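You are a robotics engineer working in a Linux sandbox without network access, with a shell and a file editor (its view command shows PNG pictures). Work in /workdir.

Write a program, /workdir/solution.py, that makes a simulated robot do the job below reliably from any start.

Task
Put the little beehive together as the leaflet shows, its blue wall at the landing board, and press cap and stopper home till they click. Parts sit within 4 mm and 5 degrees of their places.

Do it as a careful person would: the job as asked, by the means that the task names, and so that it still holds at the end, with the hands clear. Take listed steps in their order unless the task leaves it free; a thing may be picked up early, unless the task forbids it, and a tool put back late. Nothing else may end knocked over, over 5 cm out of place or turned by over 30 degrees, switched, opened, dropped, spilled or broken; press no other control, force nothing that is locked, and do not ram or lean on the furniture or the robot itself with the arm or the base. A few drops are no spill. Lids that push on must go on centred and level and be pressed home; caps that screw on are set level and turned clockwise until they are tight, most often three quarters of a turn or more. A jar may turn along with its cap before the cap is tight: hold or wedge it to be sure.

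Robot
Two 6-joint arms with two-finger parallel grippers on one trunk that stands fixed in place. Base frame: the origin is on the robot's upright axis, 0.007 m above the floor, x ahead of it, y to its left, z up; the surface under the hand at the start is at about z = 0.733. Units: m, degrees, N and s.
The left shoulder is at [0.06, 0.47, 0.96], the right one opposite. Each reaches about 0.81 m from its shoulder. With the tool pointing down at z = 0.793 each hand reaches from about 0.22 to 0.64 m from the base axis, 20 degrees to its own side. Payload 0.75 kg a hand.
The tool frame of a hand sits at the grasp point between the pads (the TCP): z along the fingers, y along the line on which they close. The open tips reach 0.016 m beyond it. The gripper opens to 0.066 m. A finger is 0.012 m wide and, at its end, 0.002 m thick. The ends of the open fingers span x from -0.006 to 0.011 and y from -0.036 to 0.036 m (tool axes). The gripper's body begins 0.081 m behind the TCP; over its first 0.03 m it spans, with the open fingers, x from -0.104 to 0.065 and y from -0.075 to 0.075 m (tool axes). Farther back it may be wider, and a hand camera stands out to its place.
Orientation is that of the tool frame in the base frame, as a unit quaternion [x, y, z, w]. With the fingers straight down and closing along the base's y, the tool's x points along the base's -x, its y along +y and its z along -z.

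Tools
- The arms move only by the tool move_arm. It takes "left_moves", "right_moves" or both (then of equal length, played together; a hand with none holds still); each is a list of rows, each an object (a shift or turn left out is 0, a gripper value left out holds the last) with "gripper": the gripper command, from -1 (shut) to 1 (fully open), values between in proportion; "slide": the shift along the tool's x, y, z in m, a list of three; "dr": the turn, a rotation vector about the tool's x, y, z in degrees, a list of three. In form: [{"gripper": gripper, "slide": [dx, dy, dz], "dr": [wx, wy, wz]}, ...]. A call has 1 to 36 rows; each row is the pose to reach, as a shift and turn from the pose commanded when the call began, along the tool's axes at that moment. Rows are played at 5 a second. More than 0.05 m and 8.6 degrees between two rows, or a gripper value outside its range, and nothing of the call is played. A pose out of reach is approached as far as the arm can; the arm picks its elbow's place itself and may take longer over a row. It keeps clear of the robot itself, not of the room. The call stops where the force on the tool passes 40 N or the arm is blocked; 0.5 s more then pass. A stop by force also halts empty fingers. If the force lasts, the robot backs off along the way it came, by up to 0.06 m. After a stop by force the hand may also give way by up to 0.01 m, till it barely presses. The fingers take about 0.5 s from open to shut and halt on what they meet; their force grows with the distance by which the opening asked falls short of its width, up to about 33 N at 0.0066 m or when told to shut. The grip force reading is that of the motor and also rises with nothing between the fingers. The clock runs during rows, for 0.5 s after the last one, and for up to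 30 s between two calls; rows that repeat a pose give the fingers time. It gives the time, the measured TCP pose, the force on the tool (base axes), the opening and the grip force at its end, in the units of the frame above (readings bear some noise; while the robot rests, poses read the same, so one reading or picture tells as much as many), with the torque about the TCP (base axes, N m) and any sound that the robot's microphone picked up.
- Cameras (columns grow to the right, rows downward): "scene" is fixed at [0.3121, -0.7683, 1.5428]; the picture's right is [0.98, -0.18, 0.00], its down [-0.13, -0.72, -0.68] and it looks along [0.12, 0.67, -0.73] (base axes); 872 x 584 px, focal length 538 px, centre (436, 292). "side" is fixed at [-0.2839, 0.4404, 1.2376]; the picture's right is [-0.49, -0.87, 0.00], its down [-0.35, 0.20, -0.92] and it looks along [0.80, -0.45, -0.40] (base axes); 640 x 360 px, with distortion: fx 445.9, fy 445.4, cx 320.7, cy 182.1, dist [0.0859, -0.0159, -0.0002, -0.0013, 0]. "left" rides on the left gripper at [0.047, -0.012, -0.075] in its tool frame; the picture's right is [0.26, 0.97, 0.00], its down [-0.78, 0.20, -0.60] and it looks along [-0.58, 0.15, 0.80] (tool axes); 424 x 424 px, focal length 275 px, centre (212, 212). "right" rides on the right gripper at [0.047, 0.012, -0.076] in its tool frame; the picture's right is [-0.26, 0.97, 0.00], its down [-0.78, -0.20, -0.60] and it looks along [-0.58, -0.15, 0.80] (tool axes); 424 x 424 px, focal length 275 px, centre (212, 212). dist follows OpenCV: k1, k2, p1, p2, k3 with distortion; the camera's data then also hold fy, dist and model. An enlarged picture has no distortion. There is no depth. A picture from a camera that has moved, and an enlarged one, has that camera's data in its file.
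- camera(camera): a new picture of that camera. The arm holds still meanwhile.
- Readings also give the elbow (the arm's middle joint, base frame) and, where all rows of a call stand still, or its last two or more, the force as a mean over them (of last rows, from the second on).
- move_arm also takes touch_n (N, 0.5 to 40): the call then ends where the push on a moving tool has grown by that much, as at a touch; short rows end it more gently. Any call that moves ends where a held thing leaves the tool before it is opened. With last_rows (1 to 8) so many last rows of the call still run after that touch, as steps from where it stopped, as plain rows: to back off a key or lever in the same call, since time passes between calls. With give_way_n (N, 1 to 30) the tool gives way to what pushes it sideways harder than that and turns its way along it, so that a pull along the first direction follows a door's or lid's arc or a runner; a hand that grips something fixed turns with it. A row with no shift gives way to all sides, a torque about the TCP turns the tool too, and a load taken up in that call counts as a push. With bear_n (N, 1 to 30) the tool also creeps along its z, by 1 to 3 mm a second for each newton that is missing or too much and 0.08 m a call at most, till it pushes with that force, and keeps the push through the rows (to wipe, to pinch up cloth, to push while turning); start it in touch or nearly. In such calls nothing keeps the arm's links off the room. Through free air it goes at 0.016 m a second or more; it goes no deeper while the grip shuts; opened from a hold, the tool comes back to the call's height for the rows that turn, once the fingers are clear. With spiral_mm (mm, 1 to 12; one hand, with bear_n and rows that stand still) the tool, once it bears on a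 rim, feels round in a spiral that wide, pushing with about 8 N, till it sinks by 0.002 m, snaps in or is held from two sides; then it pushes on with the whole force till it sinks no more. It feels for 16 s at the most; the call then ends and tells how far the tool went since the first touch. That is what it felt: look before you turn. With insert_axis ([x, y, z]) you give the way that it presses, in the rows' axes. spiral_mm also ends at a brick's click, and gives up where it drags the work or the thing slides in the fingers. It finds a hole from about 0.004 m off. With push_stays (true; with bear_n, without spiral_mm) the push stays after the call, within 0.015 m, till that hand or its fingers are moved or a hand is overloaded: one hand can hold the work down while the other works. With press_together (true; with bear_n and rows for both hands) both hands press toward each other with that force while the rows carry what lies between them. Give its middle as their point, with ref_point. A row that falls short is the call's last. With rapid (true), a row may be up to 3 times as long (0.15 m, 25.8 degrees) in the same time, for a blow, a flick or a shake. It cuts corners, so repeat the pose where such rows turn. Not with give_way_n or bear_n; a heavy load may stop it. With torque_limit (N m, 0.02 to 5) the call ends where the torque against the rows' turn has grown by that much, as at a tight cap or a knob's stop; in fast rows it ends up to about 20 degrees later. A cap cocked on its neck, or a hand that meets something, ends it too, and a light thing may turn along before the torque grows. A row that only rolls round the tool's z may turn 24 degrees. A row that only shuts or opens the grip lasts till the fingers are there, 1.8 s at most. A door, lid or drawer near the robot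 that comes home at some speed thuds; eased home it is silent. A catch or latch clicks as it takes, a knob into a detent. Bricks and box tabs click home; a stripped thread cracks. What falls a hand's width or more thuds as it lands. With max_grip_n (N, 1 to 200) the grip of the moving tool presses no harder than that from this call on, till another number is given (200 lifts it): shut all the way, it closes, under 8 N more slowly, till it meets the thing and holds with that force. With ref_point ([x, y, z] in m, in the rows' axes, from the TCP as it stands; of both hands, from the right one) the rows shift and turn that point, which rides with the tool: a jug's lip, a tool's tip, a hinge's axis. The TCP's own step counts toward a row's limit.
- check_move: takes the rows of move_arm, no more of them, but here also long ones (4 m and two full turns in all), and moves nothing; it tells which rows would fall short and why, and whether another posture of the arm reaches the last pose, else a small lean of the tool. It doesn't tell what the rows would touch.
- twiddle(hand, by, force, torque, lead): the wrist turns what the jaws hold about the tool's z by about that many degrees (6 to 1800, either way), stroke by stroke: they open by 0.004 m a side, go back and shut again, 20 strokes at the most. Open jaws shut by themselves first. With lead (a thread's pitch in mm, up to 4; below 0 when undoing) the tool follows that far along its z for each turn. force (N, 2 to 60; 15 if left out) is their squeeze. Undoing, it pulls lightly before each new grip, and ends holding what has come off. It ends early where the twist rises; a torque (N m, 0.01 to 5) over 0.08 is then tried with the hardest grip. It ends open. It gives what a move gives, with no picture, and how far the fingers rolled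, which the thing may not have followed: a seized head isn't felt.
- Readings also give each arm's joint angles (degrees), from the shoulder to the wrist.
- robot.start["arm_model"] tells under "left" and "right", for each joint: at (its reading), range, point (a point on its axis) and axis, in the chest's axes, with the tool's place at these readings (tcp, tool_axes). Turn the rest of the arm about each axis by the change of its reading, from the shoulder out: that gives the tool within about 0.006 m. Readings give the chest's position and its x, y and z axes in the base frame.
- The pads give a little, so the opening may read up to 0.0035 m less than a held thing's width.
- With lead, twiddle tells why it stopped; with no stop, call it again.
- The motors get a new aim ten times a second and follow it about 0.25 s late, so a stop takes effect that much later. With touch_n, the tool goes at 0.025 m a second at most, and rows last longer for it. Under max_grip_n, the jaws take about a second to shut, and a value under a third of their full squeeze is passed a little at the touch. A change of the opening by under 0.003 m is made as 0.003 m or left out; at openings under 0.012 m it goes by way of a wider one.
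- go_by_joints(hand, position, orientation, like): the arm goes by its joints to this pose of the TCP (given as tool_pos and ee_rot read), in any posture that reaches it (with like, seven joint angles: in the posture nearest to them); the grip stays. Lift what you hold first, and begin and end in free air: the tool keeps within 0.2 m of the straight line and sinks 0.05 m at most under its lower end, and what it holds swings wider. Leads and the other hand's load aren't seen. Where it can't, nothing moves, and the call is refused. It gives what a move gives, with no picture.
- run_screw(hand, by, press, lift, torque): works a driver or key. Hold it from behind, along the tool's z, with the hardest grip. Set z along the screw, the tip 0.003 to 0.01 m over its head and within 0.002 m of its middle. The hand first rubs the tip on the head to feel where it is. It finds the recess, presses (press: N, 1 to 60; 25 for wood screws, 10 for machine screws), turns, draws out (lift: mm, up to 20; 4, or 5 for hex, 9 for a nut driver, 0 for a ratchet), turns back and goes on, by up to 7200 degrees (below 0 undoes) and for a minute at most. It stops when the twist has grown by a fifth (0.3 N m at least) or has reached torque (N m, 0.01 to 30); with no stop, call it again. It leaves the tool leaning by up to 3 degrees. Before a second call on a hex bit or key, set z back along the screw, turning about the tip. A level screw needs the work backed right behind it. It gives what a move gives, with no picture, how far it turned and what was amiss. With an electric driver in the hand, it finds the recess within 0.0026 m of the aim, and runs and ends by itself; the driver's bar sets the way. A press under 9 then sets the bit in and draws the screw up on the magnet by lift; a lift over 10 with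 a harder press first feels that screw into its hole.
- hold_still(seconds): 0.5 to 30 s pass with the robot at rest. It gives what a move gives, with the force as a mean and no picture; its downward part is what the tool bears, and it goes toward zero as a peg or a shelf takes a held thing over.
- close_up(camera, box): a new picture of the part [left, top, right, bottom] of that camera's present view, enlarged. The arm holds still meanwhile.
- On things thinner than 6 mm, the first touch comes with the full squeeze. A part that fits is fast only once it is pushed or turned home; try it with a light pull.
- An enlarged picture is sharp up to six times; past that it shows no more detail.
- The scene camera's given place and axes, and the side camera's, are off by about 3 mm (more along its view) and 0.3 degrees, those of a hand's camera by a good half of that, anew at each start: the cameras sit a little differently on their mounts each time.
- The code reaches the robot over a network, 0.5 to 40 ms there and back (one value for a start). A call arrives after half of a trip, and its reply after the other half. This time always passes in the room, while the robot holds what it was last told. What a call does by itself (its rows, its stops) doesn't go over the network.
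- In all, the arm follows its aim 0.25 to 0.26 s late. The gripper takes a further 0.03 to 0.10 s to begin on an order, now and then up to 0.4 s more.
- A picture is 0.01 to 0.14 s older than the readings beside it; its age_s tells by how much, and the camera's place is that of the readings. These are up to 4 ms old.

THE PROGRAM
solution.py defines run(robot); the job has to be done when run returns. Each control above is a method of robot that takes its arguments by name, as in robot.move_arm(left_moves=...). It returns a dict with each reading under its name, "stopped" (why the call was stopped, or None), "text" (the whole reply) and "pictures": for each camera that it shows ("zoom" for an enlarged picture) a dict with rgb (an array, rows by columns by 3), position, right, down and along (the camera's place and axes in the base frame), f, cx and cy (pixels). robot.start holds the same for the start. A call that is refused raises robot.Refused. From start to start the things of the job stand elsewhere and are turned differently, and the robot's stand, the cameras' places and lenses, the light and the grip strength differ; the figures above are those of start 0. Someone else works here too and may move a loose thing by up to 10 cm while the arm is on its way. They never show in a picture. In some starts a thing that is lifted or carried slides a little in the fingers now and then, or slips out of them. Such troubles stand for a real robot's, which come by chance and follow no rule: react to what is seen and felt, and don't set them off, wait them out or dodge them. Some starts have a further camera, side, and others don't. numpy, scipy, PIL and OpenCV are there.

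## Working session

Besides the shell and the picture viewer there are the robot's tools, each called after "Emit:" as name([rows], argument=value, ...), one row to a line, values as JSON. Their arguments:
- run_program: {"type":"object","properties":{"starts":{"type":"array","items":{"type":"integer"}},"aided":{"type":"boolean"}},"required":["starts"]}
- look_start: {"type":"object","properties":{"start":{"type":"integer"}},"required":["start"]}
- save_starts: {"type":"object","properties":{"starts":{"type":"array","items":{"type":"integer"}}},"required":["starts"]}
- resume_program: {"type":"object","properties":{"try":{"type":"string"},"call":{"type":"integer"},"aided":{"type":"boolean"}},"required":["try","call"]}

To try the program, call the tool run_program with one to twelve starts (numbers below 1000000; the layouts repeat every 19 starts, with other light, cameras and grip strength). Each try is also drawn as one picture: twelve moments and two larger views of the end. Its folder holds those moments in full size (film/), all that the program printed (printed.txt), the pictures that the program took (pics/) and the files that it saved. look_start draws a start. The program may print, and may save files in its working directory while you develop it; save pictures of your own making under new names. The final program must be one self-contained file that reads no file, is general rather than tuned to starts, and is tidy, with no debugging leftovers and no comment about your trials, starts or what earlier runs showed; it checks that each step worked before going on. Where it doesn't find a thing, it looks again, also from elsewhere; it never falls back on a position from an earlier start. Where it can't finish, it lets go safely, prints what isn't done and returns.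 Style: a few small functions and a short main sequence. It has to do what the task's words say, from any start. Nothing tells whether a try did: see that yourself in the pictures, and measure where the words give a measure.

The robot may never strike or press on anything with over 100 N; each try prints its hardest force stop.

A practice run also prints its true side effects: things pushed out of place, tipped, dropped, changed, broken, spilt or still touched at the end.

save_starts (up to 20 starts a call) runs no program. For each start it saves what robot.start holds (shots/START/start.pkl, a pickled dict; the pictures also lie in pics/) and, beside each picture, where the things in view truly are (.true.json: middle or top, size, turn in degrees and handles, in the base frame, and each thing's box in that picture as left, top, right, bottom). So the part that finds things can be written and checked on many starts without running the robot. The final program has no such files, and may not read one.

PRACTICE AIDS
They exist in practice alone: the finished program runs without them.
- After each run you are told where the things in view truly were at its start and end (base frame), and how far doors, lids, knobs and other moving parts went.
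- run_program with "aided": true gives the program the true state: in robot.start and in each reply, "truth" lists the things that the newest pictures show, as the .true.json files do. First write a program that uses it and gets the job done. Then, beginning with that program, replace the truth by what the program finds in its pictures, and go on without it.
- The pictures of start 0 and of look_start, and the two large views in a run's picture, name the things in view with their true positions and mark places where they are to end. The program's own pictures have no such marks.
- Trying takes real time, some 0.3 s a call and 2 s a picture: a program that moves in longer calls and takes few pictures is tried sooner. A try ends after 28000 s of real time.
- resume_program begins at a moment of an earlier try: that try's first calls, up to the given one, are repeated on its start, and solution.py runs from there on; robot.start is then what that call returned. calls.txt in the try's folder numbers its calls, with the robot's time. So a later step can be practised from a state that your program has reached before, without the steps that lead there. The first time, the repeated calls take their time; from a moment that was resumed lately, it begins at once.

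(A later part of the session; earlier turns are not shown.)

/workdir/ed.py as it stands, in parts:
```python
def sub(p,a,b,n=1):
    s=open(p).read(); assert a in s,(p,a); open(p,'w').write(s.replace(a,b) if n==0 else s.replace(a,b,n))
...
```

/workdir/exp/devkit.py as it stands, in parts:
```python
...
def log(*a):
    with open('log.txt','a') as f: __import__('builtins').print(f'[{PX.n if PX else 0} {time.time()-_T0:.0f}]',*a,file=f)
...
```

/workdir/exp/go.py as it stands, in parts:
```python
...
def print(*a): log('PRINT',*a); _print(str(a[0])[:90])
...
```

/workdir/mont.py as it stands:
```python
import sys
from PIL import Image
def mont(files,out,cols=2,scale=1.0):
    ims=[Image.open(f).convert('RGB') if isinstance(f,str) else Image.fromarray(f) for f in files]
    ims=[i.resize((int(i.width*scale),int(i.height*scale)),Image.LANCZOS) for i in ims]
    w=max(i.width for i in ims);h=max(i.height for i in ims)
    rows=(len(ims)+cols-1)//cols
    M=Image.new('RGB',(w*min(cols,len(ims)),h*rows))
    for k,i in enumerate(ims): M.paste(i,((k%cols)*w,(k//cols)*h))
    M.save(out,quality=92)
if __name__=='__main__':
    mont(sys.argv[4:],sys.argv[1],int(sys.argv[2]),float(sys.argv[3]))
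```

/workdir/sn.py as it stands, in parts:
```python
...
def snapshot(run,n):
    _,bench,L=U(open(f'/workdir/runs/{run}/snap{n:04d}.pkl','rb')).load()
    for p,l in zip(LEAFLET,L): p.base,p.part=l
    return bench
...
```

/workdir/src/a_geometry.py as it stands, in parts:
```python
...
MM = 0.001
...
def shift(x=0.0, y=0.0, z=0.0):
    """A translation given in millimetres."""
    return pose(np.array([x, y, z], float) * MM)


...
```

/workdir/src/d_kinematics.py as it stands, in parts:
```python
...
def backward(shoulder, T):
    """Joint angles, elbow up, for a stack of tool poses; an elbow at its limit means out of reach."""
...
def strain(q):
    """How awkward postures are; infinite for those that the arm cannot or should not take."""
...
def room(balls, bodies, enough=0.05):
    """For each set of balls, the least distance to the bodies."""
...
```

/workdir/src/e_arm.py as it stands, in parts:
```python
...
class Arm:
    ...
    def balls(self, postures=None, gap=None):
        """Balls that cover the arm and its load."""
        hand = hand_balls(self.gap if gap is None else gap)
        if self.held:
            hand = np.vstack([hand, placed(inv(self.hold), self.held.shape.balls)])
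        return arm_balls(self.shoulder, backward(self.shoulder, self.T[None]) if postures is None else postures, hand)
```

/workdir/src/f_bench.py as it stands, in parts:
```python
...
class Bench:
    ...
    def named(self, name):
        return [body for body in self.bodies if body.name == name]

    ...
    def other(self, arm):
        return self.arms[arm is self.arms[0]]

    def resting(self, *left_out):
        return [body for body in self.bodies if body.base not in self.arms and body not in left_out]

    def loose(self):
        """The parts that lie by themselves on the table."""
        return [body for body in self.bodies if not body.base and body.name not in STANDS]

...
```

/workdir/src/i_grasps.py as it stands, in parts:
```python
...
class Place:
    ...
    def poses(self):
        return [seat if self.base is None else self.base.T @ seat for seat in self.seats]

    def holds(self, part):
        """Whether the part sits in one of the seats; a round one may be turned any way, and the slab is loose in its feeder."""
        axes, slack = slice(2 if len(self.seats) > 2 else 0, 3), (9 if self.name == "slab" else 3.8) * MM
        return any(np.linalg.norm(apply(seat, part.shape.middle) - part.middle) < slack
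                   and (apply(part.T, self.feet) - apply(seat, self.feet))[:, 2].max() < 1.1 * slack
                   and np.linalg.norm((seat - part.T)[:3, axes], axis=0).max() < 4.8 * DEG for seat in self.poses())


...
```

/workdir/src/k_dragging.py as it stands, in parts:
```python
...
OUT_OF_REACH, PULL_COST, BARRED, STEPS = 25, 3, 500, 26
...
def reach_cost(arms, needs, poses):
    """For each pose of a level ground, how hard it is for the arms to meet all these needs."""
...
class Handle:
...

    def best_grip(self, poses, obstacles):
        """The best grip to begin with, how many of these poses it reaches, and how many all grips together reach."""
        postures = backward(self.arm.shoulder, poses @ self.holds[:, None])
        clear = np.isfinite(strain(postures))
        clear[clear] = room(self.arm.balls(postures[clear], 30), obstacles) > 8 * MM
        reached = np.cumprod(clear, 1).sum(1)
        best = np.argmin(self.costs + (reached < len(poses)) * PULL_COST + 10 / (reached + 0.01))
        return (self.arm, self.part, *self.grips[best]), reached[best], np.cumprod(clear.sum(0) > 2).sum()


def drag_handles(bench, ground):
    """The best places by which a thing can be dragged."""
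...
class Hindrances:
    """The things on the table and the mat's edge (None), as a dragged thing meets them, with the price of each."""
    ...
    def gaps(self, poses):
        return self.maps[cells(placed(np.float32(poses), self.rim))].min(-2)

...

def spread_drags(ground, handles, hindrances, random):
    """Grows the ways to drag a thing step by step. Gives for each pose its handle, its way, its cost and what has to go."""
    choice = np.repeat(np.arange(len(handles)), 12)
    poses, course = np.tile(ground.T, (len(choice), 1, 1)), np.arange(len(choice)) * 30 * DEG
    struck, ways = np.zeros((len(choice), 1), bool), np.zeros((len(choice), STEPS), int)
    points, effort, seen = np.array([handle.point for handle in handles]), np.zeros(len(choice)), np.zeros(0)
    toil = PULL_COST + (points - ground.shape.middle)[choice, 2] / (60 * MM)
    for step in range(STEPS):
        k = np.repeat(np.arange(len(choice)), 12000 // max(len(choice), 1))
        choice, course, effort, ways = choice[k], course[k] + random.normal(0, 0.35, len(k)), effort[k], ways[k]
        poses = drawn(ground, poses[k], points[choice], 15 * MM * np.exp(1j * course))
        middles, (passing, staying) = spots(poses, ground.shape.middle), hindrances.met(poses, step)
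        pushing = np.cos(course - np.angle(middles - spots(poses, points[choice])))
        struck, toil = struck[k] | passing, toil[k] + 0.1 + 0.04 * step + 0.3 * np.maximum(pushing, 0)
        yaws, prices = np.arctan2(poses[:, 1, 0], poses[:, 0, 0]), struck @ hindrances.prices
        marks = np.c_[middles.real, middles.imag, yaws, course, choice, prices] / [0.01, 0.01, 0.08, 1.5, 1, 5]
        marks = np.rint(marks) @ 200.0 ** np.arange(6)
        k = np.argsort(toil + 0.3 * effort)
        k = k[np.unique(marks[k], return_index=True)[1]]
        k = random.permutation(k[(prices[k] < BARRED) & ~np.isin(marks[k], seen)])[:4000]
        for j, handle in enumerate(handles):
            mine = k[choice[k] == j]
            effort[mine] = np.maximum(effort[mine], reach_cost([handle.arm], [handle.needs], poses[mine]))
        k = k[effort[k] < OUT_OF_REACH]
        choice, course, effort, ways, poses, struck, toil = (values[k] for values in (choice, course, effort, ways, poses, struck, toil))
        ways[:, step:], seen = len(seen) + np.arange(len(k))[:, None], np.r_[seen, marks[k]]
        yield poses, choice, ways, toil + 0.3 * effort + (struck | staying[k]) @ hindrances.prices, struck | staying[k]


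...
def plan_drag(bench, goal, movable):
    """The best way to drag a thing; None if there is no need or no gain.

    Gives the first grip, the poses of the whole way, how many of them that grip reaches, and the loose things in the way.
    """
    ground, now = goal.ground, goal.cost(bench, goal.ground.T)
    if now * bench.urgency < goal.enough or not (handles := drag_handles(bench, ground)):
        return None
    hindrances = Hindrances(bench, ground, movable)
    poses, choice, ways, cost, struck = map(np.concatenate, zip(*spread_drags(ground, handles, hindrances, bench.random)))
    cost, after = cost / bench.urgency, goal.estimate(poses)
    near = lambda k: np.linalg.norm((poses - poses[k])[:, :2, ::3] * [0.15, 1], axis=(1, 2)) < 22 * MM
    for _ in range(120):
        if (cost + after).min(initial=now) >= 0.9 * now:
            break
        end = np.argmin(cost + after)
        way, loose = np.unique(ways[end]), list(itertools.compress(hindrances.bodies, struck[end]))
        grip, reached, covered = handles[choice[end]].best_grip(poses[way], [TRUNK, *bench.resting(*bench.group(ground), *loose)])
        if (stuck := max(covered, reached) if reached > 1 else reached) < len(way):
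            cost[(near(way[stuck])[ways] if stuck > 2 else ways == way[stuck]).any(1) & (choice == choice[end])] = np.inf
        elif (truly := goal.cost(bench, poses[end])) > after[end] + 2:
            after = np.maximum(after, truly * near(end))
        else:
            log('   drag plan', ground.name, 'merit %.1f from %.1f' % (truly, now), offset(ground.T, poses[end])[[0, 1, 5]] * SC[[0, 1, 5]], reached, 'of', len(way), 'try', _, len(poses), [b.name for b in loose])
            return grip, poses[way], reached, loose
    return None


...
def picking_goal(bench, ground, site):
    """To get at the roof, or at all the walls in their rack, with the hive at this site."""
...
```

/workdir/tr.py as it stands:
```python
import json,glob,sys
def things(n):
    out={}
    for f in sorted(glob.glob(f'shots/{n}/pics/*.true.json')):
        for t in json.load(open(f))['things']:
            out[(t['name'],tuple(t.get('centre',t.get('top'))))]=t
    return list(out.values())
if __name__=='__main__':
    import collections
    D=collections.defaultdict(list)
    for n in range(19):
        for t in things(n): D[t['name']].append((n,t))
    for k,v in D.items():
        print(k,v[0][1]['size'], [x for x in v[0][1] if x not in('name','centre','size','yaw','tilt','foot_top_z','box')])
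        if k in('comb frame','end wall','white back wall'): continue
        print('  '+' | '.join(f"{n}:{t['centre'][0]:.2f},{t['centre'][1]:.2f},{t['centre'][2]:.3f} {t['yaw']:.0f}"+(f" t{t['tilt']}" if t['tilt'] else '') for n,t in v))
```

View /workdir/v/a.jpg

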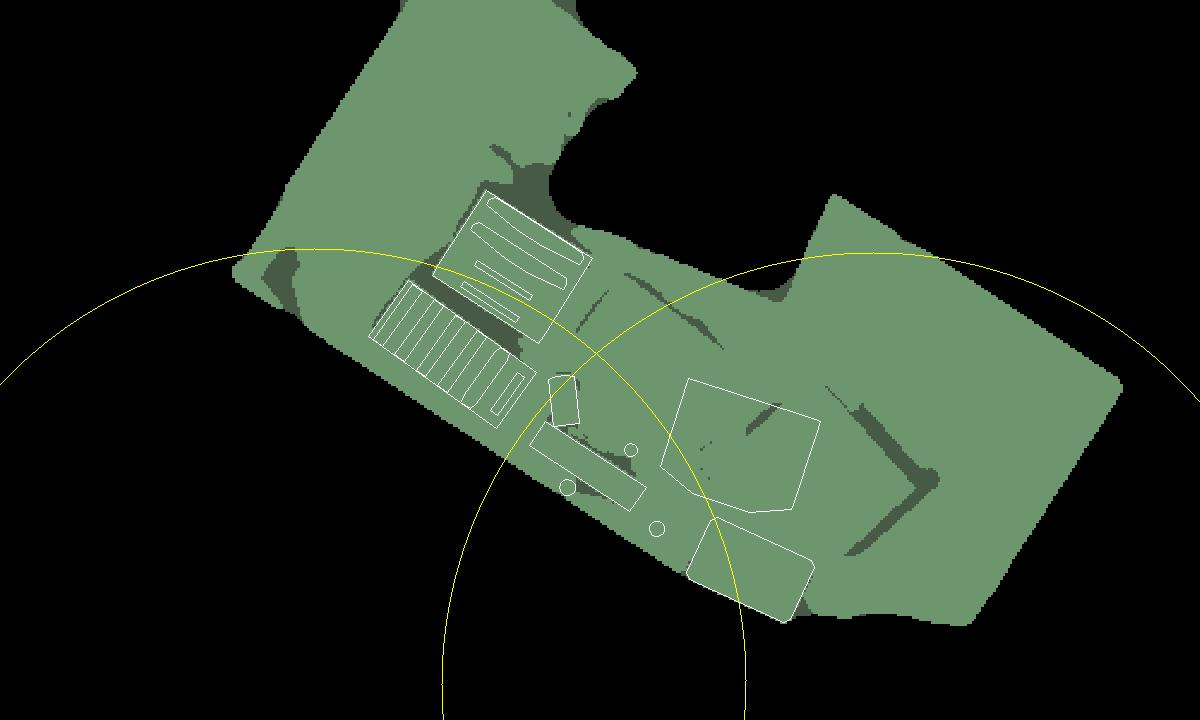

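```bash
cd /workdir && sed -n 215,371p src/h_finding.py; cat sn.py; cat ed.py
```

```text
        if not zooms:
            return 0.0, T, 0.0
        lenses = [Play([zoom], spread(1.5, 0)) for zoom in zooms]
        support = fit(zooms, trial, [play, *lenses], known, (24, 10, 5)).values()
        (colour, shown), overall = [np.transpose([agreement(view, trial, known) for view in views]) + 1e-6
                                    for views in (zooms, self.views)]
        for lens in lenses:
            lens.set(np.zeros(3))
        merit = sum(share * n for share, n in support) / (sum(n for _, n in support) + 5) * np.tanh(2 * shown.sum())
        merit *= np.average(colour, weights=shown) ** 2 * min(np.average(overall[0], weights=overall[1]) / 0.6, 1) ** 2
        sunk = trial[0].corners[:, 2].min() - apply(T, self.body.shape.corners)[:, 2].min()
        return merit * np.exp(-(sunk / (10 * MM)) ** 4) * (1.6 if self.base_at(trial[0].T) else 1), trial[0].T, shown.sum()

    def base_at(self, T):
        """The rack, holder or hive in whose slot the part sits at this pose, if any."""
        slots = free_slots(self.bench, self.body.name)
        return next((base for base, seat in slots if np.less(apart(T, base.T @ seat), (8, 14)).all()), None)

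    def with_tumbles(self, found, owner):
        """Adds trials in any attitude, and weighs all trials by how much of the views they explain."""
        shape, last = self.body.shape, self.last[0]
        tumble = Tumble(self.bench, self.views[-5:], Body(self.body.name, shape, last))
        trial = lambda T, tilt: self.trial(min((T @ M for M in lookalikes(shape, True)), key=lambda T: apart(T, last)[1]), owner, tilt)

        def weighed(trials):
            scores = tumble.score(np.array([T for _, T, _ in trials]))
            self.dbg = [(m, s, T) for (m, T, *_), s in zip(trials, scores)]
            weights = np.exp(2 * (scores - scores.max()) / max(scores.max(), 1)) * np.clip(scores.max() / 0.15, 0.01, 1)
            weights *= [1.1 - min(shape.radius, 0.07) * apart(T, last)[1] / 40 for _, T, _ in trials]
            return [(merit * weight, T, seen) for (merit, T, seen), weight in zip(trials, weights)]

        below = [base.T @ seat for base, seat in free_slots(self.bench, self.body.name)]
        below = [T @ shift(z=10) @ turn("yx"[shape.high[:2].argmin()], degrees) for T in below
                 for degrees in (-40, -24, -10, 10, 24, 40) if np.linalg.norm((T - last)[:2, 3]) < 20 * MM]
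        found = found + [trial(T, 7) for T in (*tumble.guesses(), *below)]
        best = max(weighed(found), key=first)[1]
        return weighed(found + [trial(best @ M, 5) for M in lookalikes(shape, False)])

    def go_on(self, owner, view):
        """Puts the bodies where they agree best with this view and the earlier ones; tells whether that is certain."""
        bench, body = self.bench, self.body
        self.views.append(view)
        ranked = guesses(view, self.shape, self.attitudes, bench.table.T[2, 3], bench.bodies)
        ranked = sorted((guess for guess in ranked if bench.on_table(apply(guess[1], self.shape.middle))), key=first)[::-1]
        starts = [body.T] * int(self.merit > 0) + self.last
        for score, T in ranked:
            new = not any(np.less(apart(T, other), (25, 20)).all() for other in starts)
            if new and len(starts) < 8 and score > max(0.42, ranked[0][0] - 0.15):
                starts.append(T)
        found = [(0.0, body.T, 0.0), *(self.trial(T, owner) for T in starts)]
        found += [self.trial(base.T @ seat, owner, 4 * len(self.last)) for base, seat in free_slots(bench, body.name)]
        if starts and body.name == "floor":
            found.append(self.trial(max(found, key=first)[1] @ turn("z", 180), owner))
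        if self.last and body.name not in STANDS and len(self.views) > 1:
            found = self.with_tumbles(found, owner)
        self.merit, T, seen = max(found, key=first)
        body.base = self.base_at(T)
        move(self.group, T)
        return self.merit > CERTAIN and seen > 1.1


def level_table(bench):
    """Puts all that is known on one level table, and sets the fixed camera's lean by it."""
    grounds = [body for body in bench.bodies if not body.base]
    level = np.median([body.corners[:, 2].min() for body in grounds])
    for ground in grounds:
        ray = ground.middle - bench.lens.T[:3, 3]
        move(bench.group(ground), pose(ray * (level - ground.corners[:, 2].min()) / ray[2]) @ ground.T)
    views = [bench.shoot(bench, apply(ground.T, merged(bench.group(ground)).corners)) for ground in grounds]
    plays = [Play(bench.group(ground), spread((3, 3, 0), (0, 0, 0.5))) for ground in grounds]
    plays += [Play(bench.bodies, spread((0, 0, 3), 0)), Play([bench.lens, *views], spread(0, (0.25, 0.25, 0)))]
    fit(views, bench.bodies, plays, limits=(8, 8, 5))
    bench.table.T = pose(grounds[0].corners.min(0) * UP)


def outlooks(bench):
    """The hands' cameras in turn, from several places high over the table."""
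    for arm in [arm for arm in bench.arms[::-1] if not arm.held]:
        inward = -np.sign(arm.shoulder[1])
        for waist, pitch, elbow, bend, roll in ((30, -5, 90, 95, 0), (50, 15, 65, 115, 35), (10, 22, 55, 105, -80)):
            travel(bench, arm, forward(arm.shoulder, np.array([inward * waist, pitch, elbow, 0, bend, inward * roll]) * DEG)[0], 66)
            yield arm
        park(bench, arm)


def look_for(bench, owner, searches):
    """Looks with one camera for the things that are lost or in doubt."""
    view = bench.glance(owner)
    bench.chart(view)
    for search in list(searches):
        bench.bodies = [body for body in bench.bodies if body not in search.group]
        if search.go_on(owner, view):
            searches.remove(search)
        if search.merit > LIKELY:
            bench.bodies += search.group


def outlooks_on(bench, points):
    """The hands' cameras in turn, each time from a place where it looks down on the next of these points."""
    for point in points:
        choices = []
        for arm in [arm for arm in bench.arms if not arm.held]:
            q = bench.random.uniform((-90, -30, 35, -60, 20, -150), (90, 65, 140, 60, 120, 150), (20000, 6)) * DEG
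            lenses = forward(arm.shoulder, q)[0] @ arm.mount
            ray, seen = point - lenses[:, :3, 3], unit((inv(lenses) @ np.r_[point, 1])[:, :3])
            cost = 2 * np.linalg.norm(seen - unit(np.array([0, -0.35, 1])), axis=1) + 3 * np.linalg.norm(ray + 0.28 * UP, axis=1)
            few = np.argsort(cost)[:40]
            choices += [(cost[k], arm, q[k]) for k in few[clearance(bench, arm, q[few]) > 45 * MM][:1]]
        for _, arm, q in sorted(choices, key=first)[:1]:
            travel(bench, arm, forward(arm.shoulder, q)[0], 66)
            yield arm
            park(bench, arm)


def find_lost(bench):
    """Searches for the things that are lost, first about where they were last, from as many places as it takes."""
    searches = [Search(bench, group, fallen=True) for group in bench.lost]
    spots = [group[0].middle * [1, 1, 0] + bench.table.T[:3, 3] + bench.random.normal(size=3) * [stray, stray, 0]
             for stray in (0, 0.1, 0.15) for group in bench.lost]
    owners = itertools.chain([bench], outlooks_on(bench, spots), outlooks(bench))
    while searches and (owner := next(owners, None)):
        look_for(bench, owner, searches)
    bench.lost = [group for group in bench.lost if group[0] not in bench.bodies]


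def take_stock(bench):
    """Checks that things are where they are thought to be, large ones first, and searches for those that are not."""
    for arm in bench.arms:
        park(bench, arm)
    things = sorted(bench.resting(*(place.part for place in LEAFLET)), key=lambda body: -body.shape.radius)
    support = bench.look(things[0], around([body.middle for body in things], 50)) if things else {}
    for body in things:
        if body in bench.bodies and support[body][0] < 0.2 and astray(bench.look(body, scale=4)[body]):
            bench.lose(body)
            if body.shape.radius > 0.1:
                look_for(bench, bench, [Search(bench, bench.lost[-1], fallen=True)])
    find_lost(bench)


def survey(bench):
    """Finds everything on the table."""
    bench.bodies, bench.lost = [], []
    for name in ("floor", "roof", "crown board", "wall rack", "frame rack", "holder", "feeder",
                 "yellow slide", "green slide", "cage", "stopper", "cap"):
        ground = Body(name, SHAPES[name], shift(x=450))
        bench.lost.append([ground, *(Body(kind, SHAPES[kind], ground.T @ seat, ground) for kind, seat in STOCK.get(name, ()))])
    searches = [Search(bench, group, fallen=False) for group in bench.lost]
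    for arm in bench.arms:
        park(bench, arm)
    look_for(bench, bench, searches)
    if bench.bodies:
        level_table(bench)
    for arm in outlooks(bench):
        look_for(bench, arm, searches)
    bench.lost = [group for group in bench.lost if group[0] not in bench.bodies]
    for body in bench.bodies:
        bench.mat |= footprint(body.shape, [body.T])
"""load a snapshot offline: bench=snapshot('034_start118',285)"""
from dr import *
def snapshot(run,n):
    _,bench,L=U(open(f'/workdir/runs/{run}/snap{n:04d}.pkl','rb')).load()
    for p,l in zip(LEAFLET,L): p.base,p.part=l
    return bench
G['log']=print; G['SC']=SC=np.array([1e3]*3+[1/DEG]*3)
np.set_printoptions(precision=1,suppress=True,linewidth=200)
def topmap(bench,extra=(),f='v/a.jpg',K=2.4):
    m=bench.mat_room(); im=np.zeros(m.shape+(3,),np.uint8); im[m>0]=(70,90,70); im[bench.mat]=(110,150,110); im=cv2.resize(im,None,fx=K,fy=K,interpolation=cv2.INTER_NEAREST)
    P=lambda p:np.int32(((p[...,:2]-GROUND[0,0,:2])/CELL+.5)[...,::-1]*K)
    for b in bench.bodies: cv2.polylines(im,[cv2.convexHull(P(b.corners))],True,(255,255,255),1)
    for s,T in extra: cv2.polylines(im,[cv2.convexHull(P(apply(T,s.corners)))],True,(255,0,255),1)
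    for a in bench.arms: cv2.circle(im,tuple(map(int,P(a.shoulder))),int(.72/CELL*K),(255,255,0),1)
    Image.fromarray(im[::-1,::-1]).save(f)
def sub(p,a,b,n=1):
    s=open(p).read(); assert a in s,(p,a); open(p,'w').write(s.replace(a,b) if n==0 else s.replace(a,b,n))
def cut(p,a,b,new):
    s=open(p).read(); i=s.index(a); j=s.index(b,i) if b else len(s); open(p,'w').write(s[:i]+new+s[j:])
A,B,C,D,E,F,G,H,I,J,K,L=['src/%s.py'%n for n in 'a_geometry b_parts c_vision d_kinematics e_arm f_bench g_ways h_finding i_grasps j_handling k_dragging l_main'.split()]
```

```bash
cd /workdir && cp -r src old/src_ctx10a && cat > /tmp/e.py <<'EOF'
from ed import *
# 5: either arm may take over a drag
sub(K,'''    def best_grip(self, poses, obstacles):
        """The best grip to begin with, how many of these poses it reaches, and how many all grips together reach."""
        postures = backward(self.arm.shoulder, poses @ self.holds[:, None])
        clear = np.isfinite(strain(postures))
        clear[clear] = room(self.arm.balls(postures[clear], 30), obstacles) > 8 * MM
        reached = np.cumprod(clear, 1).sum(1)
        best = np.argmin(self.costs + (reached < len(poses)) * PULL_COST + 10 / (reached + 0.01))
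        return (self.arm, self.part, *self.grips[best]), reached[best], np.cumprod(clear.sum(0) > 2).sum()
''','''    def reaches(self, arm, poses, obstacles):
        """Which grips an arm can have at which poses of the thing."""
        postures = backward(arm.shoulder, poses @ self.holds[:, None])
        clear = np.isfinite(strain(postures))
        clear[clear] = room(arm.balls(postures[clear], 30), obstacles) > 8 * MM
        return clear

    def best_grip(self, bench, poses, obstacles):
        """The best grip to begin with, how many of these poses it reaches, and how many all grips of both arms reach."""
        own, others = [self.reaches(arm, poses, obstacles) for arm in (self.arm, bench.other(self.arm))]
        reached = np.cumprod(own, 1).sum(1)
        best = np.argmin(self.costs + (reached < len(poses)) * PULL_COST + 10 / (reached + 0.01))
        return (self.arm, self.part, *self.grips[best]), reached[best], np.cumprod((own | others).sum(0) > 2).sum()
''')
sub(K,'def spread_drags(ground, handles, hindrances, random):','def spread_drags(bench, ground, handles, hindrances):')
sub(K,'course[k] + random.normal(','course[k] + bench.random.normal(')
sub(K,'k = random.permutation(k[(prices','k = bench.random.permutation(k[(prices')
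sub(K,'reach_cost([handle.arm], [handle.needs], poses[mine])','reach_cost(bench.arms, [handle.needs], poses[mine])')
sub(K,'spread_drags(ground, handles, hindrances, bench.random)','spread_drags(bench, ground, handles, hindrances)')
sub(K,'.best_grip(poses[way],','.best_grip(bench, poses[way],')
EOF
PYTHONPATH=$PYTHONPATH:/workdir python3 /tmp/e.py && cat dr.py && cat p5 && cat mk && ls runs/035_start125 | head -30; ./lq 035_start125 95 330 | grep -i -E "drag|!!|TROUBLE|reach" | head -20
```

```text
"""offline drop data"""
from dev import *
import dev,os
G=dev.__dict__
dec=lambda p:{**p,'rgb':cv2.imdecode(p['rgb'],1)}
DROPS=sorted(glob.glob('/workdir/runs/0*/drop*.pkl'),key=lambda f:(f.split('_')[0],int(f.split('start')[1].split('/')[0]),f))
class Rob:
    Refused=KeyError
    def load(s,d):
        s.pic=p=dec(d['pic']); s.K=K=4 if d['side']=='scene' else 2; s.big=cv2.resize(p['rgb'],None,fx=K,fy=K,interpolation=cv2.INTER_CUBIC)
        for t in map(dec,d['tiles']):
            a=p['f']*K/t['f']; M=np.array([[a,0,p['cx']*K-.5-a*(t['cx']-.5)],[0,a,p['cy']*K-.5-a*(t['cy']-.5)]])
            cv2.warpAffine(t['rgb'],M,s.big.shape[1::-1],s.big,cv2.INTER_LINEAR,cv2.BORDER_TRANSPARENT)
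    def camera(s,camera): return dict(pictures={camera:s.pic})
    def close_up(s,camera,box):
        p=s.pic; h,w=p['rgb'].shape[:2]; l,t,r,b=box; z=min(w/(r-l),h/(b-t),1.5*s.K)
        im=cv2.resize(s.big[t*s.K:b*s.K,l*s.K:r*s.K],None,fx=z/s.K,fy=z/s.K,interpolation=cv2.INTER_AREA if z<s.K else cv2.INTER_CUBIC)
        return dict(pictures={'zoom':{**p,'rgb':im,'f':p['f']*z,'cx':(p['cx']-l)*z,'cy':(p['cy']-t)*z}})
class U(pickle.Unpickler):
    def persistent_load(s,k): return ROB if k=='robot' else G[k[6:]] if k.startswith('class ') else {**SHAPES,'TABLE':TABLE}[k]
ROB=Rob()
def load(i):
    f=DROPS[i]; bench=U(open(f.replace('drop','snap'),'rb')).load()[1]; return bench,pickle.load(open(f,'rb'))
def goto(bench,d):
    for a,e in zip(bench.arms,d['errors']): a.errors=e.copy(); a.note(d['reading'])
    ROB.load(d); return {'scene':bench,'left':bench.arms[0],'right':bench.arms[1]}[d['side']]
if __name__=='__main__':
    ims=[]
    for i in range(len(DROPS)):
        bench,D=load(i); im=cv2.resize(dec(D[2]['tiles'][0])['rgb'],(250,250),interpolation=cv2.INTER_AREA); cv2.putText(im,'%d s%s %s'%(i,DROPS[i].split('start')[1].split('/')[0],bench.lost[-1][0].name),(3,14),0,.5,(255,255,0),1); ims.append(im)
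    mont(ims,'v/a.jpg',8,1)
./par t5.py | sed 's/ z[0-9]* lean/ l/; s/ try 0 [0-9]*//; s/merit //' | grep -v "wall rack.*[0-9] *$" -c >/dev/null; cat /tmp/a.txt /tmp/b.txt | grep -v "^    wall rack.* try [0-9]* [0-9]* *$" | sed 's/ z[0-9]* lean/ l/; s/ try 0 [0-9]*//; s/merit //'
#!/bin/bash
# build dev version and run two mocks
export OMP_NUM_THREADS=1 OPENBLAS_NUM_THREADS=1; python3 build.py exp/devkit.py exp/go.py
python3 mock2.py ${1:-5} > /tmp/m1.txt 2>&1 & python3 mock2.py ${2:-12} > /tmp/m2.txt 2>&1; wait; tail -n 5 /tmp/m1.txt; tail -n 5 /tmp/m2.txt
calls.txt
film
film.png
follow.pkl
log.txt
look0003.pkl
look0043.pkl
look0062.pkl
look0076.pkl
look0094.pkl
look0099.pkl
look0101.pkl
look0105.pkl
look0110.pkl
look0115.pkl
look0122.pkl
look0128.pkl
look0135.pkl
look0137.pkl
look0142.pkl
look0147.pkl
look0154.pkl
look0159.pkl
look0166.pkl
look0171.pkl
look0176.pkl
look0186.pkl
look0189.pkl
look0195.pkl
look0198.pkl
[102 165] drag plan wall rack merit 151.0 from 235.6 [ 53.6 39.6 -39.4] 9 of 9 try 4 2308 []
[102 168] drag plan floor merit 13.5 from 543.7 [-149.9 -153.5 19.1] 16 of 16 try 0 62144 ['roof', 'yellow slide']
[234 306] DRAGGED [ 0.1 6.2 -0.3 0. 0. 0.2]
[234 310] drag plan wall rack merit 148.2 from 237.1 [ 60.8 48.5 -39.7] 10 of 10 try 4 2459 []
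[282 375] DRAGGED [ 16.7 -15.7 -0.7 0. 0. 5.5]
[282 377] drag plan wall rack merit 133.3 from 216.3 [ -7.7 27.2 -11.4] 3 of 3 try 4 2406 []
[303 400] drag plan wall rack merit 132.6 from 210.3 [ -4.4 25.8 -12.3] 3 of 3 try 3 2257 []
[303 403] drag plan wall rack merit 131.2 from 210.3 [ -8.4 25.6 -11.6] 5 of 5 try 4 1694 []
```

```bash
cd /workdir && export OMP_NUM_THREADS=1 OPENBLAS_NUM_THREADS=1 && head -c 900 dev.py && cat > /tmp/t.py <<'EOF'
from sn import *
import time
bench=snapshot('035_start125',102)
rack=bench.named('wall rack')[0]
without=copy.copy(bench); without.bodies=bench.resting(bench.floor)
t=time.time()
plan=plan_drag(without,picking_goal(without,rack,np.eye(4)),without.loose())
print(time.time()-t)
goal=picking_goal(without,rack,np.eye(4))
hs=drag_handles(without,rack)
for h in hs: print(h.arm.side,h.part.name,h.point*1e3,h.costs.min(),len(h.holds))
Ts=np.array([rack.T@shift(x=x) for x in range(0,400,30)])
H=Hindrances(without,rack,without.loose())
print([b and b.name for b in H.bodies], H.prices)
for T,x in zip(Ts,range(0,400,30)): print(x,H.gaps(T),[reach_cost(bench.arms,[h.needs],T[None])[0].round(1) for h in hs[:4]],goal.estimate(T[None]))
EOF
PYTHONPATH=$PYTHONPATH:/workdir python3 /tmp/t.py
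```

```text
import glob,json,pickle,time,sys
for _f in sorted(glob.glob('/workdir/src/*.py')): exec(compile(open(_f).read(),_f,'exec'))
from PIL import Image
from mont import mont
from tr import things
np.set_printoptions(precision=2,suppress=True,linewidth=200)
def loadpic(f):
    f=f.replace('.png','');p=json.load(open(f+'.json'));p['rgb']=np.array(Image.open(f+'.png').convert('RGB'));return p
def overlay(view,bodies,others=(),k=1,spacing=3):
    im=cv2.resize(view.rgb,None,fx=k,fy=k,interpolation=cv2.INTER_CUBIC)
    px=visible_edges(view,bodies,others,spacing)[1]
    for p in (px+0.5)*k-0.5: cv2.circle(im,(int(p[0]*16),int(p[1]*16)),8,(255,0,255),-1,cv2.LINE_AA,4)
    return im
def rectify(view,T,axes,level,ur,vr,s=8,grid=5,gain=1.0):
    """plane picture: axes like 'xy' (u right, v up), third coordinate = level (mm)"""
    i,j=['xyz'.index(a) for a in axes];k=3-i-j
    u=np.arange(ur[0],ur[1],1   drag plan wall rack merit 151.0 from 235.6 [ 53.6  39.6 -39.4] 9 of 9 try 4 2312 []
2.733004331588745
left end wall [ 40.  -88.2  96. ] 5.181177178933623 198
left end wall [ 20.  -88.2  96. ] 5.254119859491965 212
left end wall [ -0.  -88.2  96. ] 5.300353120783272 204
left end wall [-20.  -88.2  96. ] 5.38850631149649 212
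left end wall [-40.  -88.2  96. ] 5.558009349662131 198
[None, 'roof', 'yellow slide', 'stopper', 'crown board', 'cap', 'holder', 'green slide', 'cage', 'frame rack'] [500.   20.1   4.5   3.3  11.6   3.5 500.    4.7   4.1 500. ]
0 [31 99 99 99 99 99 99 58 99 28] [np.float32(11.3), np.float32(11.4), np.float32(11.5), np.float32(11.7)] [235.6]
30 [31 99 99 99 99 99 99 36 99 31] [np.float32(11.2), np.float32(11.3), np.float32(11.4), np.float32(11.5)] [208.9]
60 [30 99 99 99 99 99 99 20 99 31] [np.float32(11.1), np.float32(11.1), np.float32(11.2), np.float32(11.3)] [180.2]
90 [31 99 99 99 99 99 99 12 99 33] [np.float32(3.7), np.float32(11.1), np.float32(11.1), np.float32(11.2)] [147.8]
120 [33 99 99 99 99 99 99 12 99 36] [np.float32(1.5), np.float32(2.7), np.float32(11.2), np.float32(11.1)] [52.1]
150 [31 99 99 99 99 89 99 14 99 34] [np.float32(0.6), np.float32(1.2), np.float32(2.1), np.float32(3.9)] [19.2]
180 [39 99 99 99 99 68 99 11 99 36] [np.float32(0.4), np.float32(0.4), np.float32(1.0), np.float32(1.5)] [14.5]
210 [48 99 99 99 99 56 98 11 99 39] [np.float32(0.1), np.float32(0.4), np.float32(0.4), np.float32(0.6)] [10.8]
240 [55 99 83 99 99 55 96 14 99 42] [np.float32(0.1), np.float32(0.1), np.float32(0.2), np.float32(0.4)] [8.7]
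270 [58 99 53 99 99 55 98 12 99 55] [np.float32(0.0), np.float32(0.1), np.float32(0.1), np.float32(0.1)] [7.8]
300 [63 72 25 99 99 54 98 16 99 80] [np.float32(0.0), np.float32(0.0), np.float32(0.0), np.float32(0.1)] [7.3]
330 [69 43 -4 99 99 55 98 37 99 99] [np.float32(0.0), np.float32(0.0), np.float32(0.0), np.float32(0.0)] [7.3]
360 [ 75  16 -19  99  96  56  98  60  99  99] [np.float32(0.0), np.float32(0.0), np.float32(0.0), np.float32(0.0)] [7.4]
390 [ 83 -14 -22  99  85  52  98  87  99  99] [np.float32(0.0), np.float32(0.0), np.float32(0.0), np.float32(0.0)] [7.7]
```

```bash
cd /workdir && cat lb.py sb.py t5.py && cat exp/devkit.py exp/go.py && grep -n "astray" src/*.py
```

```text
"""offline bench of a layout"""
from dev import *
from mock import Mock
LAY=pickle.load(open('/workdir/v/lay.pkl','rb'))
def bench_of(n):
    r=Mock(n,globals()); bench=Bench(r); B=truebodies(things(n),True); bench.bodies=B
    bench.table.T=shift(z=bench.named('floor')[0].T[2,3]/MM)
    for k,T in LAY[n].items(): B.append(Body(k,SHAPES[k],T))
    for b in B:
        if 'wall' in b.name and b.name!='wall rack': b.base=bench.named('wall rack')[0]
        if b.name in('frame','slab','feeder') and b.T[2,3]>bench.table.T[2,3]+0.003 and bench.named('frame rack'): b.base=bench.named('frame rack')[0]
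    return bench
"""offline bench from the offline survey"""
from tm import *
from rp import Replay
def bench_sv(n):
    r=Replay(n); m=Mock(n,globals()); m.start=r.start; m.st={k:v for k,v in m.start.items() if k!='pictures'}
    m.aim={h:pose(m.st[h+'_tool_pos'],Rotation.from_quat(m.st[h+'_ee_rot']).as_matrix()) for h in('left','right')}
    bench=Bench(m); B,bench.mat,bench.table.T,L,E=pickle.load(open(f'/workdir/v/sv{n}.pkl','rb'))
    r.goto(bench,0); bench.lens=View(r.pic); bench.lens.T=L
    bench.bodies=[Body(k,SHAPES[k],T) for k,T,_ in B]
    for b,(_,_,k) in zip(bench.bodies,B): b.base=None if k is None else bench.bodies[k]
    for a,e in zip(bench.arms,E): a.errors=e
    for b in bench.bodies: bench.mat|=footprint(b.shape,[b.T])
    return bench
def tmap(bench,n,extra=()):
    im=topmap(bench,n,extra); x,y=np.mgrid[0.95:0.1:-1/S,0.65:-0.95:-1/S]; off=(bench.mat_room()<0)[cells(np.dstack([x,y]))]
    im[off]=im[off]//2; return im
if __name__=='__main__':
    os.remove('v/a.jpg'); mont([tmap(bench_sv(int(n)),n) for n in sys.argv[1:]],'v/a.jpg',3,1)
"""offline drag planning with teleports"""
from sb import *
import dev,re
G=dev.__dict__; O=[]
G['log']=lambda *a:O.append(' '.join(map(str,a[1:])))
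def drag_(bench,ground,grip,poses):
    M=poses[-1]@inv(ground.T); O[-1]+=f' {grip[0].side} {grip[1].name} z{grasps_of(grip[1].name).at[grip[2]][2,3]*1e3:.0f} lean {grip[3]}'
    for b in bench.group(ground): b.T=M@b.T
def fetch_(bench,part,place):
    on=onward_costs(bench,part,place,0); c={a:pick_costs(bench,a,part)[0]+on[a] for a in bench.arms}; a=min(c,key=lambda a:c[a].min()); k=c[a].argmin(); g=grasps_of(part.name)
    O or O.append(''); O[-1]+=f' [{part.name[:4]} {c[a][k]:.0f}]'; part.T=place.poses()[place_costs(bench,a,part,place,g.T[k:k+1],g.width[k:k+1])[1][0]]
def loc_(b,p,P): O.append('draw %s %s'%(p.name,(P[0]-p.T)[:2,3]*1e3)); p.T=P[0]
_sa=set_aside
def sa_(b,p,*a):
    r=_sa(b,p,*a)
    if not r: O[-1]+=f' [{p.name} FAILS]'
    return r
G.update(set_aside=sa_,locate=loc_,touch_top=lambda *a:0,park=lambda *a:0,drag=drag_,fetch=fetch_,put_down=lambda *a:0)
np.set_printoptions(precision=0)
for n in map(int,sys.argv[1:]):
    bench=bench_sv(n); fl=bench.named('floor')[0]; O.clear(); t=time.time(); o=[]
    for place in LEAFLET: place.part=None
    for place in LEAFLET:
        place.base=fl
        c=[b for b in bench.named(place.name) if b.base is not fl]
        if not c: continue
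        part=max(c,key=lambda b:b.T[0,3])
        try: bring_hive(bench,part,place); bring_part(bench,part)
        except Trouble as e: O.append(str(e))
        if place is LEAFLET[0]: Image.fromarray(tmap(bench,n)).save(f'v/m{n:02d}.png')
        pk=min(pick_costs(bench,a,part)[0].min() for a in bench.arms)
        on=onward_costs(bench,part,place,0); pl=min(c.min() for c in on.values())
        if pk>4 or pl>4: o.append(f"{place.name[:5]} {pk:.0f}>{pl:.0f}")
        part.T=place.poses()[0]; part.base=fl; place.part=part
    put_rack_back(bench); rk=bench.named('wall rack')[0]; o.append('rack %.0f %.0f'%(np.linalg.norm(rk.middle-apply(rk.home,rk.shape.middle))*1e3,apart(rk.T,rk.home)[1]))
    print(n,'%.0fs'%(time.time()-t),'d %.2f'%min(np.linalg.norm((fl.T[:3,3]-a.shoulder)[:2]) for a in bench.arms),' | '.join(o),*['\n    '+re.sub(r"cost \S+ merit | from \S+|\['.*'\]|\[\]|\.(?=[ \]])",'',' '.join(x.split())) for x in O])
import pickle,time,os,sys,traceback
np.set_printoptions(precision=1,suppress=True,linewidth=220)
SC=np.array([1e3]*3+[1/DEG]*3)
_T0=time.time()
def log(*a):
    with open('log.txt','a') as f: __import__('builtins').print(f'[{PX.n if PX else 0} {time.time()-_T0:.0f}]',*a,file=f)
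PX=None
class Proxy:
    def __init__(s,r,n=0): s.r=r; s.start=r.start; s.Refused=r.Refused; s.n=n; s.last=r.start
    def __getattr__(s,k):
        if k.startswith('__'): raise AttributeError(k)
        def f(**kw):
            s.n+=1; o=getattr(s.r,k)(**kw)
            if 'clock' in o: s.last=o
            extra=[l for l in o['text'].split('\n') if l and 'joints allow' not in l and not l.startswith(('clock','left_','right_','chest','stops so far'))]
            if extra and k not in('camera','close_up'): log(k,extra)
            return o
        return f
NAMES={'hive floor':'floor','blue front wall':'blue wall','white back wall':'white wall','end wall':'end wall','yellow entrance slide':'yellow slide','green vent slide':'green slide','comb frame':'frame','black feeder':'feeder','sugar slab':'slab','crown board':'crown board','queen cage':'cage','hive roof':'roof'}
def from_truth(bench,TT):
    B=[]
    for t in TT:
        n=NAMES[t['name']]; S=SHAPES[n]
        B.append(Body(n,S,pose(t['centre'])@turn('z',t['yaw'])@turn('x',-90 if t['tilt']==90 else t['tilt'])@pose(-S.middle)))
    g=lambda n:[b for b in B if b.name==n][0]
    wr=Body('wall rack',SHAPES['wall rack'],g('blue wall').T@shift(z=-6)); fr=Body('frame rack',SHAPES['frame rack'],g('slab').T@shift(z=-6))
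    bench.table.T=shift(z=g('floor').T[2,3]/MM)
    for b in B:
        if 'wall' in b.name: b.base=wr
        if b.name in('frame','slab','feeder') and b.T[2,3]>bench.table.T[2,3]+0.003: b.base=fr
    bench.bodies=B+[wr,fr]
def overlay(view,bodies,others=(),k=1,spacing=4):
    im=cv2.resize(view.rgb,None,fx=k,fy=k,interpolation=cv2.INTER_CUBIC)
    px=visible_edges(view,bodies,others,spacing)[1]
    for p in (px+0.5)*k-0.5: cv2.circle(im,(int(p[0]*16),int(p[1]*16)),8,(255,0,255),-1,cv2.LINE_AA,4)
    return im
_shoot,_look=Bench.shoot,Bench.look
SHOTS=[]
def shoot_(s,*a,**k):
    v=_shoot(s,*a,**k); SHOTS.append(v); return v
def slim(v): return dict(rgb=cv2.imencode('.png',v.rgb)[1],T=v.T,f=v.f,c=v.centre)
def look_(s,part,*a,**k):
    SHOTS.clear(); b4={o:o.T for o in s.arms}; P={b:b.T for b in s.bodies}; t=time.process_time()
    sup=_look(s,part,*a,**k)
    log('look',part.name,'%.2f/%d'%sup[part],'moved',offset(P[part],part.T)*SC,*[f'{o.side} {offset(b4[o],o.T)*SC}' for o in s.arms if np.abs(offset(b4[o],o.T)*SC).max()>0.5],len(SHOTS),'views','all %.2f'%(sum(a*n for a,n in sup.values())/max(1,sum(n for a,n in sup.values()))),'cpu %.1f'%(time.process_time()-t))
    rb=[b for arm in s.arms for b in arm.bodies()]
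    pickle.dump(dict(views=[slim(v) for v in SHOTS],bodies=[(b.name,b.T,P[b]) for b in s.bodies],part=s.bodies.index(part),robot=[(b.name,b.T) for b in rb],truth=PX.last.get('truth')),open(f'look{PX.n:04d}.pkl','wb'))
    return sup
Bench.shoot,Bench.look=shoot_,look_
_settle=Arm.settle
def settle_(s,T,*a,**k):
    n=PX.n; r=_settle(s,T,*a,**k); log('settle',s.side,PX.n-n,'calls miss %.2f'%r,offset(s.T,T)*SC); return r
Arm.settle=settle_
class _P(pickle.Pickler):
    def persistent_id(s,o):
        if isinstance(o,Proxy): return 'robot'
        if isinstance(o,Shape): return next((k for k,v in {**SHAPES,'TABLE':TABLE}.items() if v is o))
        if isinstance(o,type) and globals().get(o.__name__) is o: return 'class '+o.__name__
class _U(pickle.Unpickler):
    def persistent_load(s,k): return PX if k=='robot' else globals()[k[6:]] if k.startswith('class ') else {**SHAPES,'TABLE':TABLE}[k]
def snap(bench,tag=''):
    log('SNAP',tag,'call',PX.n,'clock',PX.last['clock']); _P(open(f'snap{PX.n:04d}.pkl','wb')).dump((PX.n,bench,[(p.base,p.part) for p in LEAFLET]))
def begin(robot,resume=None):
    global PX
    PX=Proxy(robot)
    if resume:
        PX.n,bench,L=_U(open(resume,'rb')).load()
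        for p,l in zip(LEAFLET,L): p.base,p.part=l
        return bench
    return Bench(PX)
def state(arm,tag,T=None): log(tag,arm.side,'gap %.1f'%arm.gap,'F',arm.force,'grip',PX.last[arm.side+'_grasp_force'],'' if T is None else offset(arm.T,T)*SC)
_find=Search.go_on
def find(s,owner,view):
    t=time.process_time(); m=_find(s,owner,view); b=s.body
    log('find',b.name,owner.side,m,'%.2f'%s.merit,b.middle*1e3,'%.0f'%heading(b.T),'tilt %.0f'%(np.arccos(np.clip(b.T[2,2],-1,1))/DEG),'cpu %.1f'%(time.process_time()-t)); return m
Search.go_on=find
_glance=Bench.glance
def dump(s,P=None,part=0):
    rb=[b for arm in s.arms for b in arm.bodies()]
    pickle.dump(dict(views=[slim(v) for v in SHOTS],bodies=[(b.name,b.T,(P or {}).get(b,b.T)) for b in s.bodies],part=part,robot=[(b.name,b.T) for b in rb],truth=PX.last.get('truth')),open(f'look{PX.n:04d}.pkl','wb'))
def glance_(s,o):
    SHOTS.clear(); b4=getattr(o,'T',None); v=_glance(s,o)
    log('glance',o.side,'' if b4 is None else offset(b4,o.T)*SC); dump(s); return v
Bench.glance=glance_
def _wrap(name,fmt):
    f=globals()[name]
    def g(*a,**k):
        log(name.upper(),*fmt(*a,**k)); return f(*a,**k)
    globals()[name]=g
def _gd(G): return f'at {apply(G,PINCH*MM)*1e3} z {G[:3,2]} y {G[:3,1]}'
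_wrap('pinch',lambda b,arm,part,k,lean=0:(arm.side,part.name,'lean %d'%lean,_gd(G:=grasps_of(part.name).askew(lean)[k]),grasps_of(part.name).spans(lean)[k],'q',backward(arm.shoulder,part.T@G)/DEG))
_wrap('seize',lambda arm,part,at:(arm.side,'gap %.1f'%arm.gap))
_wrap('set_in',lambda b,arm,pl:(arm.side,pl.name,_gd(arm.hold)))
def lay_truth(bench):
    from_truth(bench,PX.start['truth']); F=pickle.load(open('/workdir/v/floors.pkl','rb')); n=min(F,key=lambda k:np.linalg.norm(F[k]-bench.named('floor')[0].middle))
    for k,T in pickle.load(open('/workdir/v/lay.pkl','rb'))[n].items(): bench.bodies.append(Body(k,SHAPES[k],T))
_follow=Arm.follow
def follow_(s,postures,gap=None,free=True):
    d=dict(side=s.side,q0=s.q.copy(),aim0=s.aim,postures=np.array(postures),bands=s.friction.bands.copy(),free=free,held=s.held and s.held.name,sh=s.shoulder)
    r=_follow(s,postures,gap,free)
    d.update(n=PX.n,q1=s.q.copy(),aim=s.aim,ja=PX.last.get(s.side+'_joint angles'),F=s.force)
    with open('follow.pkl','ab') as f: pickle.dump(d,f)
    return r
Arm.follow=follow_
RES=None
UPTO=17
_run,_Bench,_fill,_survey=run,Bench,fill,survey
_wrap('set_aside',lambda b,p,*s:(p.name,)); _wrap('recover',lambda b:()); _wrap('touch_top',lambda b,a,p,t:(p.name,t[:,2]))
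_print=print
def print(*a): log('PRINT',*a); _print(str(a[0])[:90])
def fill(bench,place):
    if place.part: return
    snap(bench,f'FILL {LEAFLET.index(place)} {place.name}'); _fill(bench,place)
def run(robot):
    bench=begin(robot,RES)
    try:
        if RES or persist(bench,survey):
            for place in LEAFLET[:UPTO]:
                if not persist(bench,fill,place): break
        snap(bench,'TIDY')
        for step in (empty_hands,put_rack_back,stand_back): persist(bench,step)
        snap(bench,'END')
        print('missing %s'%[p.name for p in LEAFLET if not p.part][:3])
    except Exception: log('CRASH',traceback.format_exc()); snap(bench,'crash'); raise
src/f_bench.py:38:def astray(support):
src/h_finding.py:347:        if body in bench.bodies and support[body][0] < 0.2 and astray(bench.look(body, scale=4)[body]):
src/j_handling.py:36:        if astray(support[body]) and astray(bench.look(body, scale=4)[body]):
src/j_handling.py:101:    if base and astray(bench.look(base)[base]):
```

```bash
cd /workdir && cat > /tmp/t.py <<'EOF'
import glob,re,collections,numpy as np
D=collections.defaultdict(list)
for f in glob.glob('runs/03[45]_*/log.txt'):
    for l in open(f):
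        m=re.search(r'\[(\d+) \d+\] look (.*?) (\d\.\d\d)/(\d+)',l)
        if m: D[m[2]].append((float(m[3]),int(m[4]),f.split('start')[1][:3]+':'+m[1]))
for k,v in D.items():
    w=sorted(x for x in v if x[1]>30)
    print(k,len(v),'few',sum(x[1]<=30 for x in v),'median %.2f'%np.median([x[0] for x in w]),' '.join('%.2f/%d(%s)'%x for x in w if 0.07<x[0]<0.24)[:420])
EOF
python3 /tmp/t.py
```

```text
cap 123 few 1 median 0.43 
floor 214 few 0 median 0.42 
end wall 279 few 1 median 0.49 
wall rack 174 few 0 median 0.41 0.11/290(125:578) 0.12/283(125:580) 0.14/333(125:588) 0.15/271(125:572) 0.16/362(125:586) 0.18/254(125:322) 0.19/447(119:269) 0.20/239(125:324) 0.20/280(125:570) 0.22/554(119:272)
white wall 139 few 0 median 0.45 
blue wall 126 few 0 median 0.44 0.13/656(124:337)
yellow slide 191 few 3 median 0.42 0.13/37(116:550)
green slide 148 few 0 median 0.47 0.15/480(120:677) 0.16/373(120:681)
feeder 119 few 0 median 0.47 
frame rack 48 few 0 median 0.53 
slab 146 few 0 median 0.49 
cage 107 few 1 median 0.47 0.10/82(122:404)
frame 414 few 1 median 0.49 
crown board 104 few 0 median 0.42 
stopper 94 few 2 median 0.44 0.19/87(126:782)
roof 164 few 0 median 0.41 0.10/451(121:194) 0.10/748(121:141) 0.12/589(121:347) 0.13/649(121:190) 0.14/587(121:219) 0.15/716(121:343) 0.15/759(121:163) 0.15/832(121:168) 0.15/1019(121:318) 0.16/649(121:156) 0.16/668(121:313) 0.16/669(121:362) 0.16/1024(121:367) 0.17/658(121:210) 0.17/658(121:234) 0.17/658(121:236) 0.17/658(121:263) 0.17/659(121:158) 0.17/659(121:183) 0.17/659(121:185) 0.17/659(121:208) 0.17/659(121:261) 0.17/664(121:288) 0.17
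holder 2 few 0 median 0.33 
```

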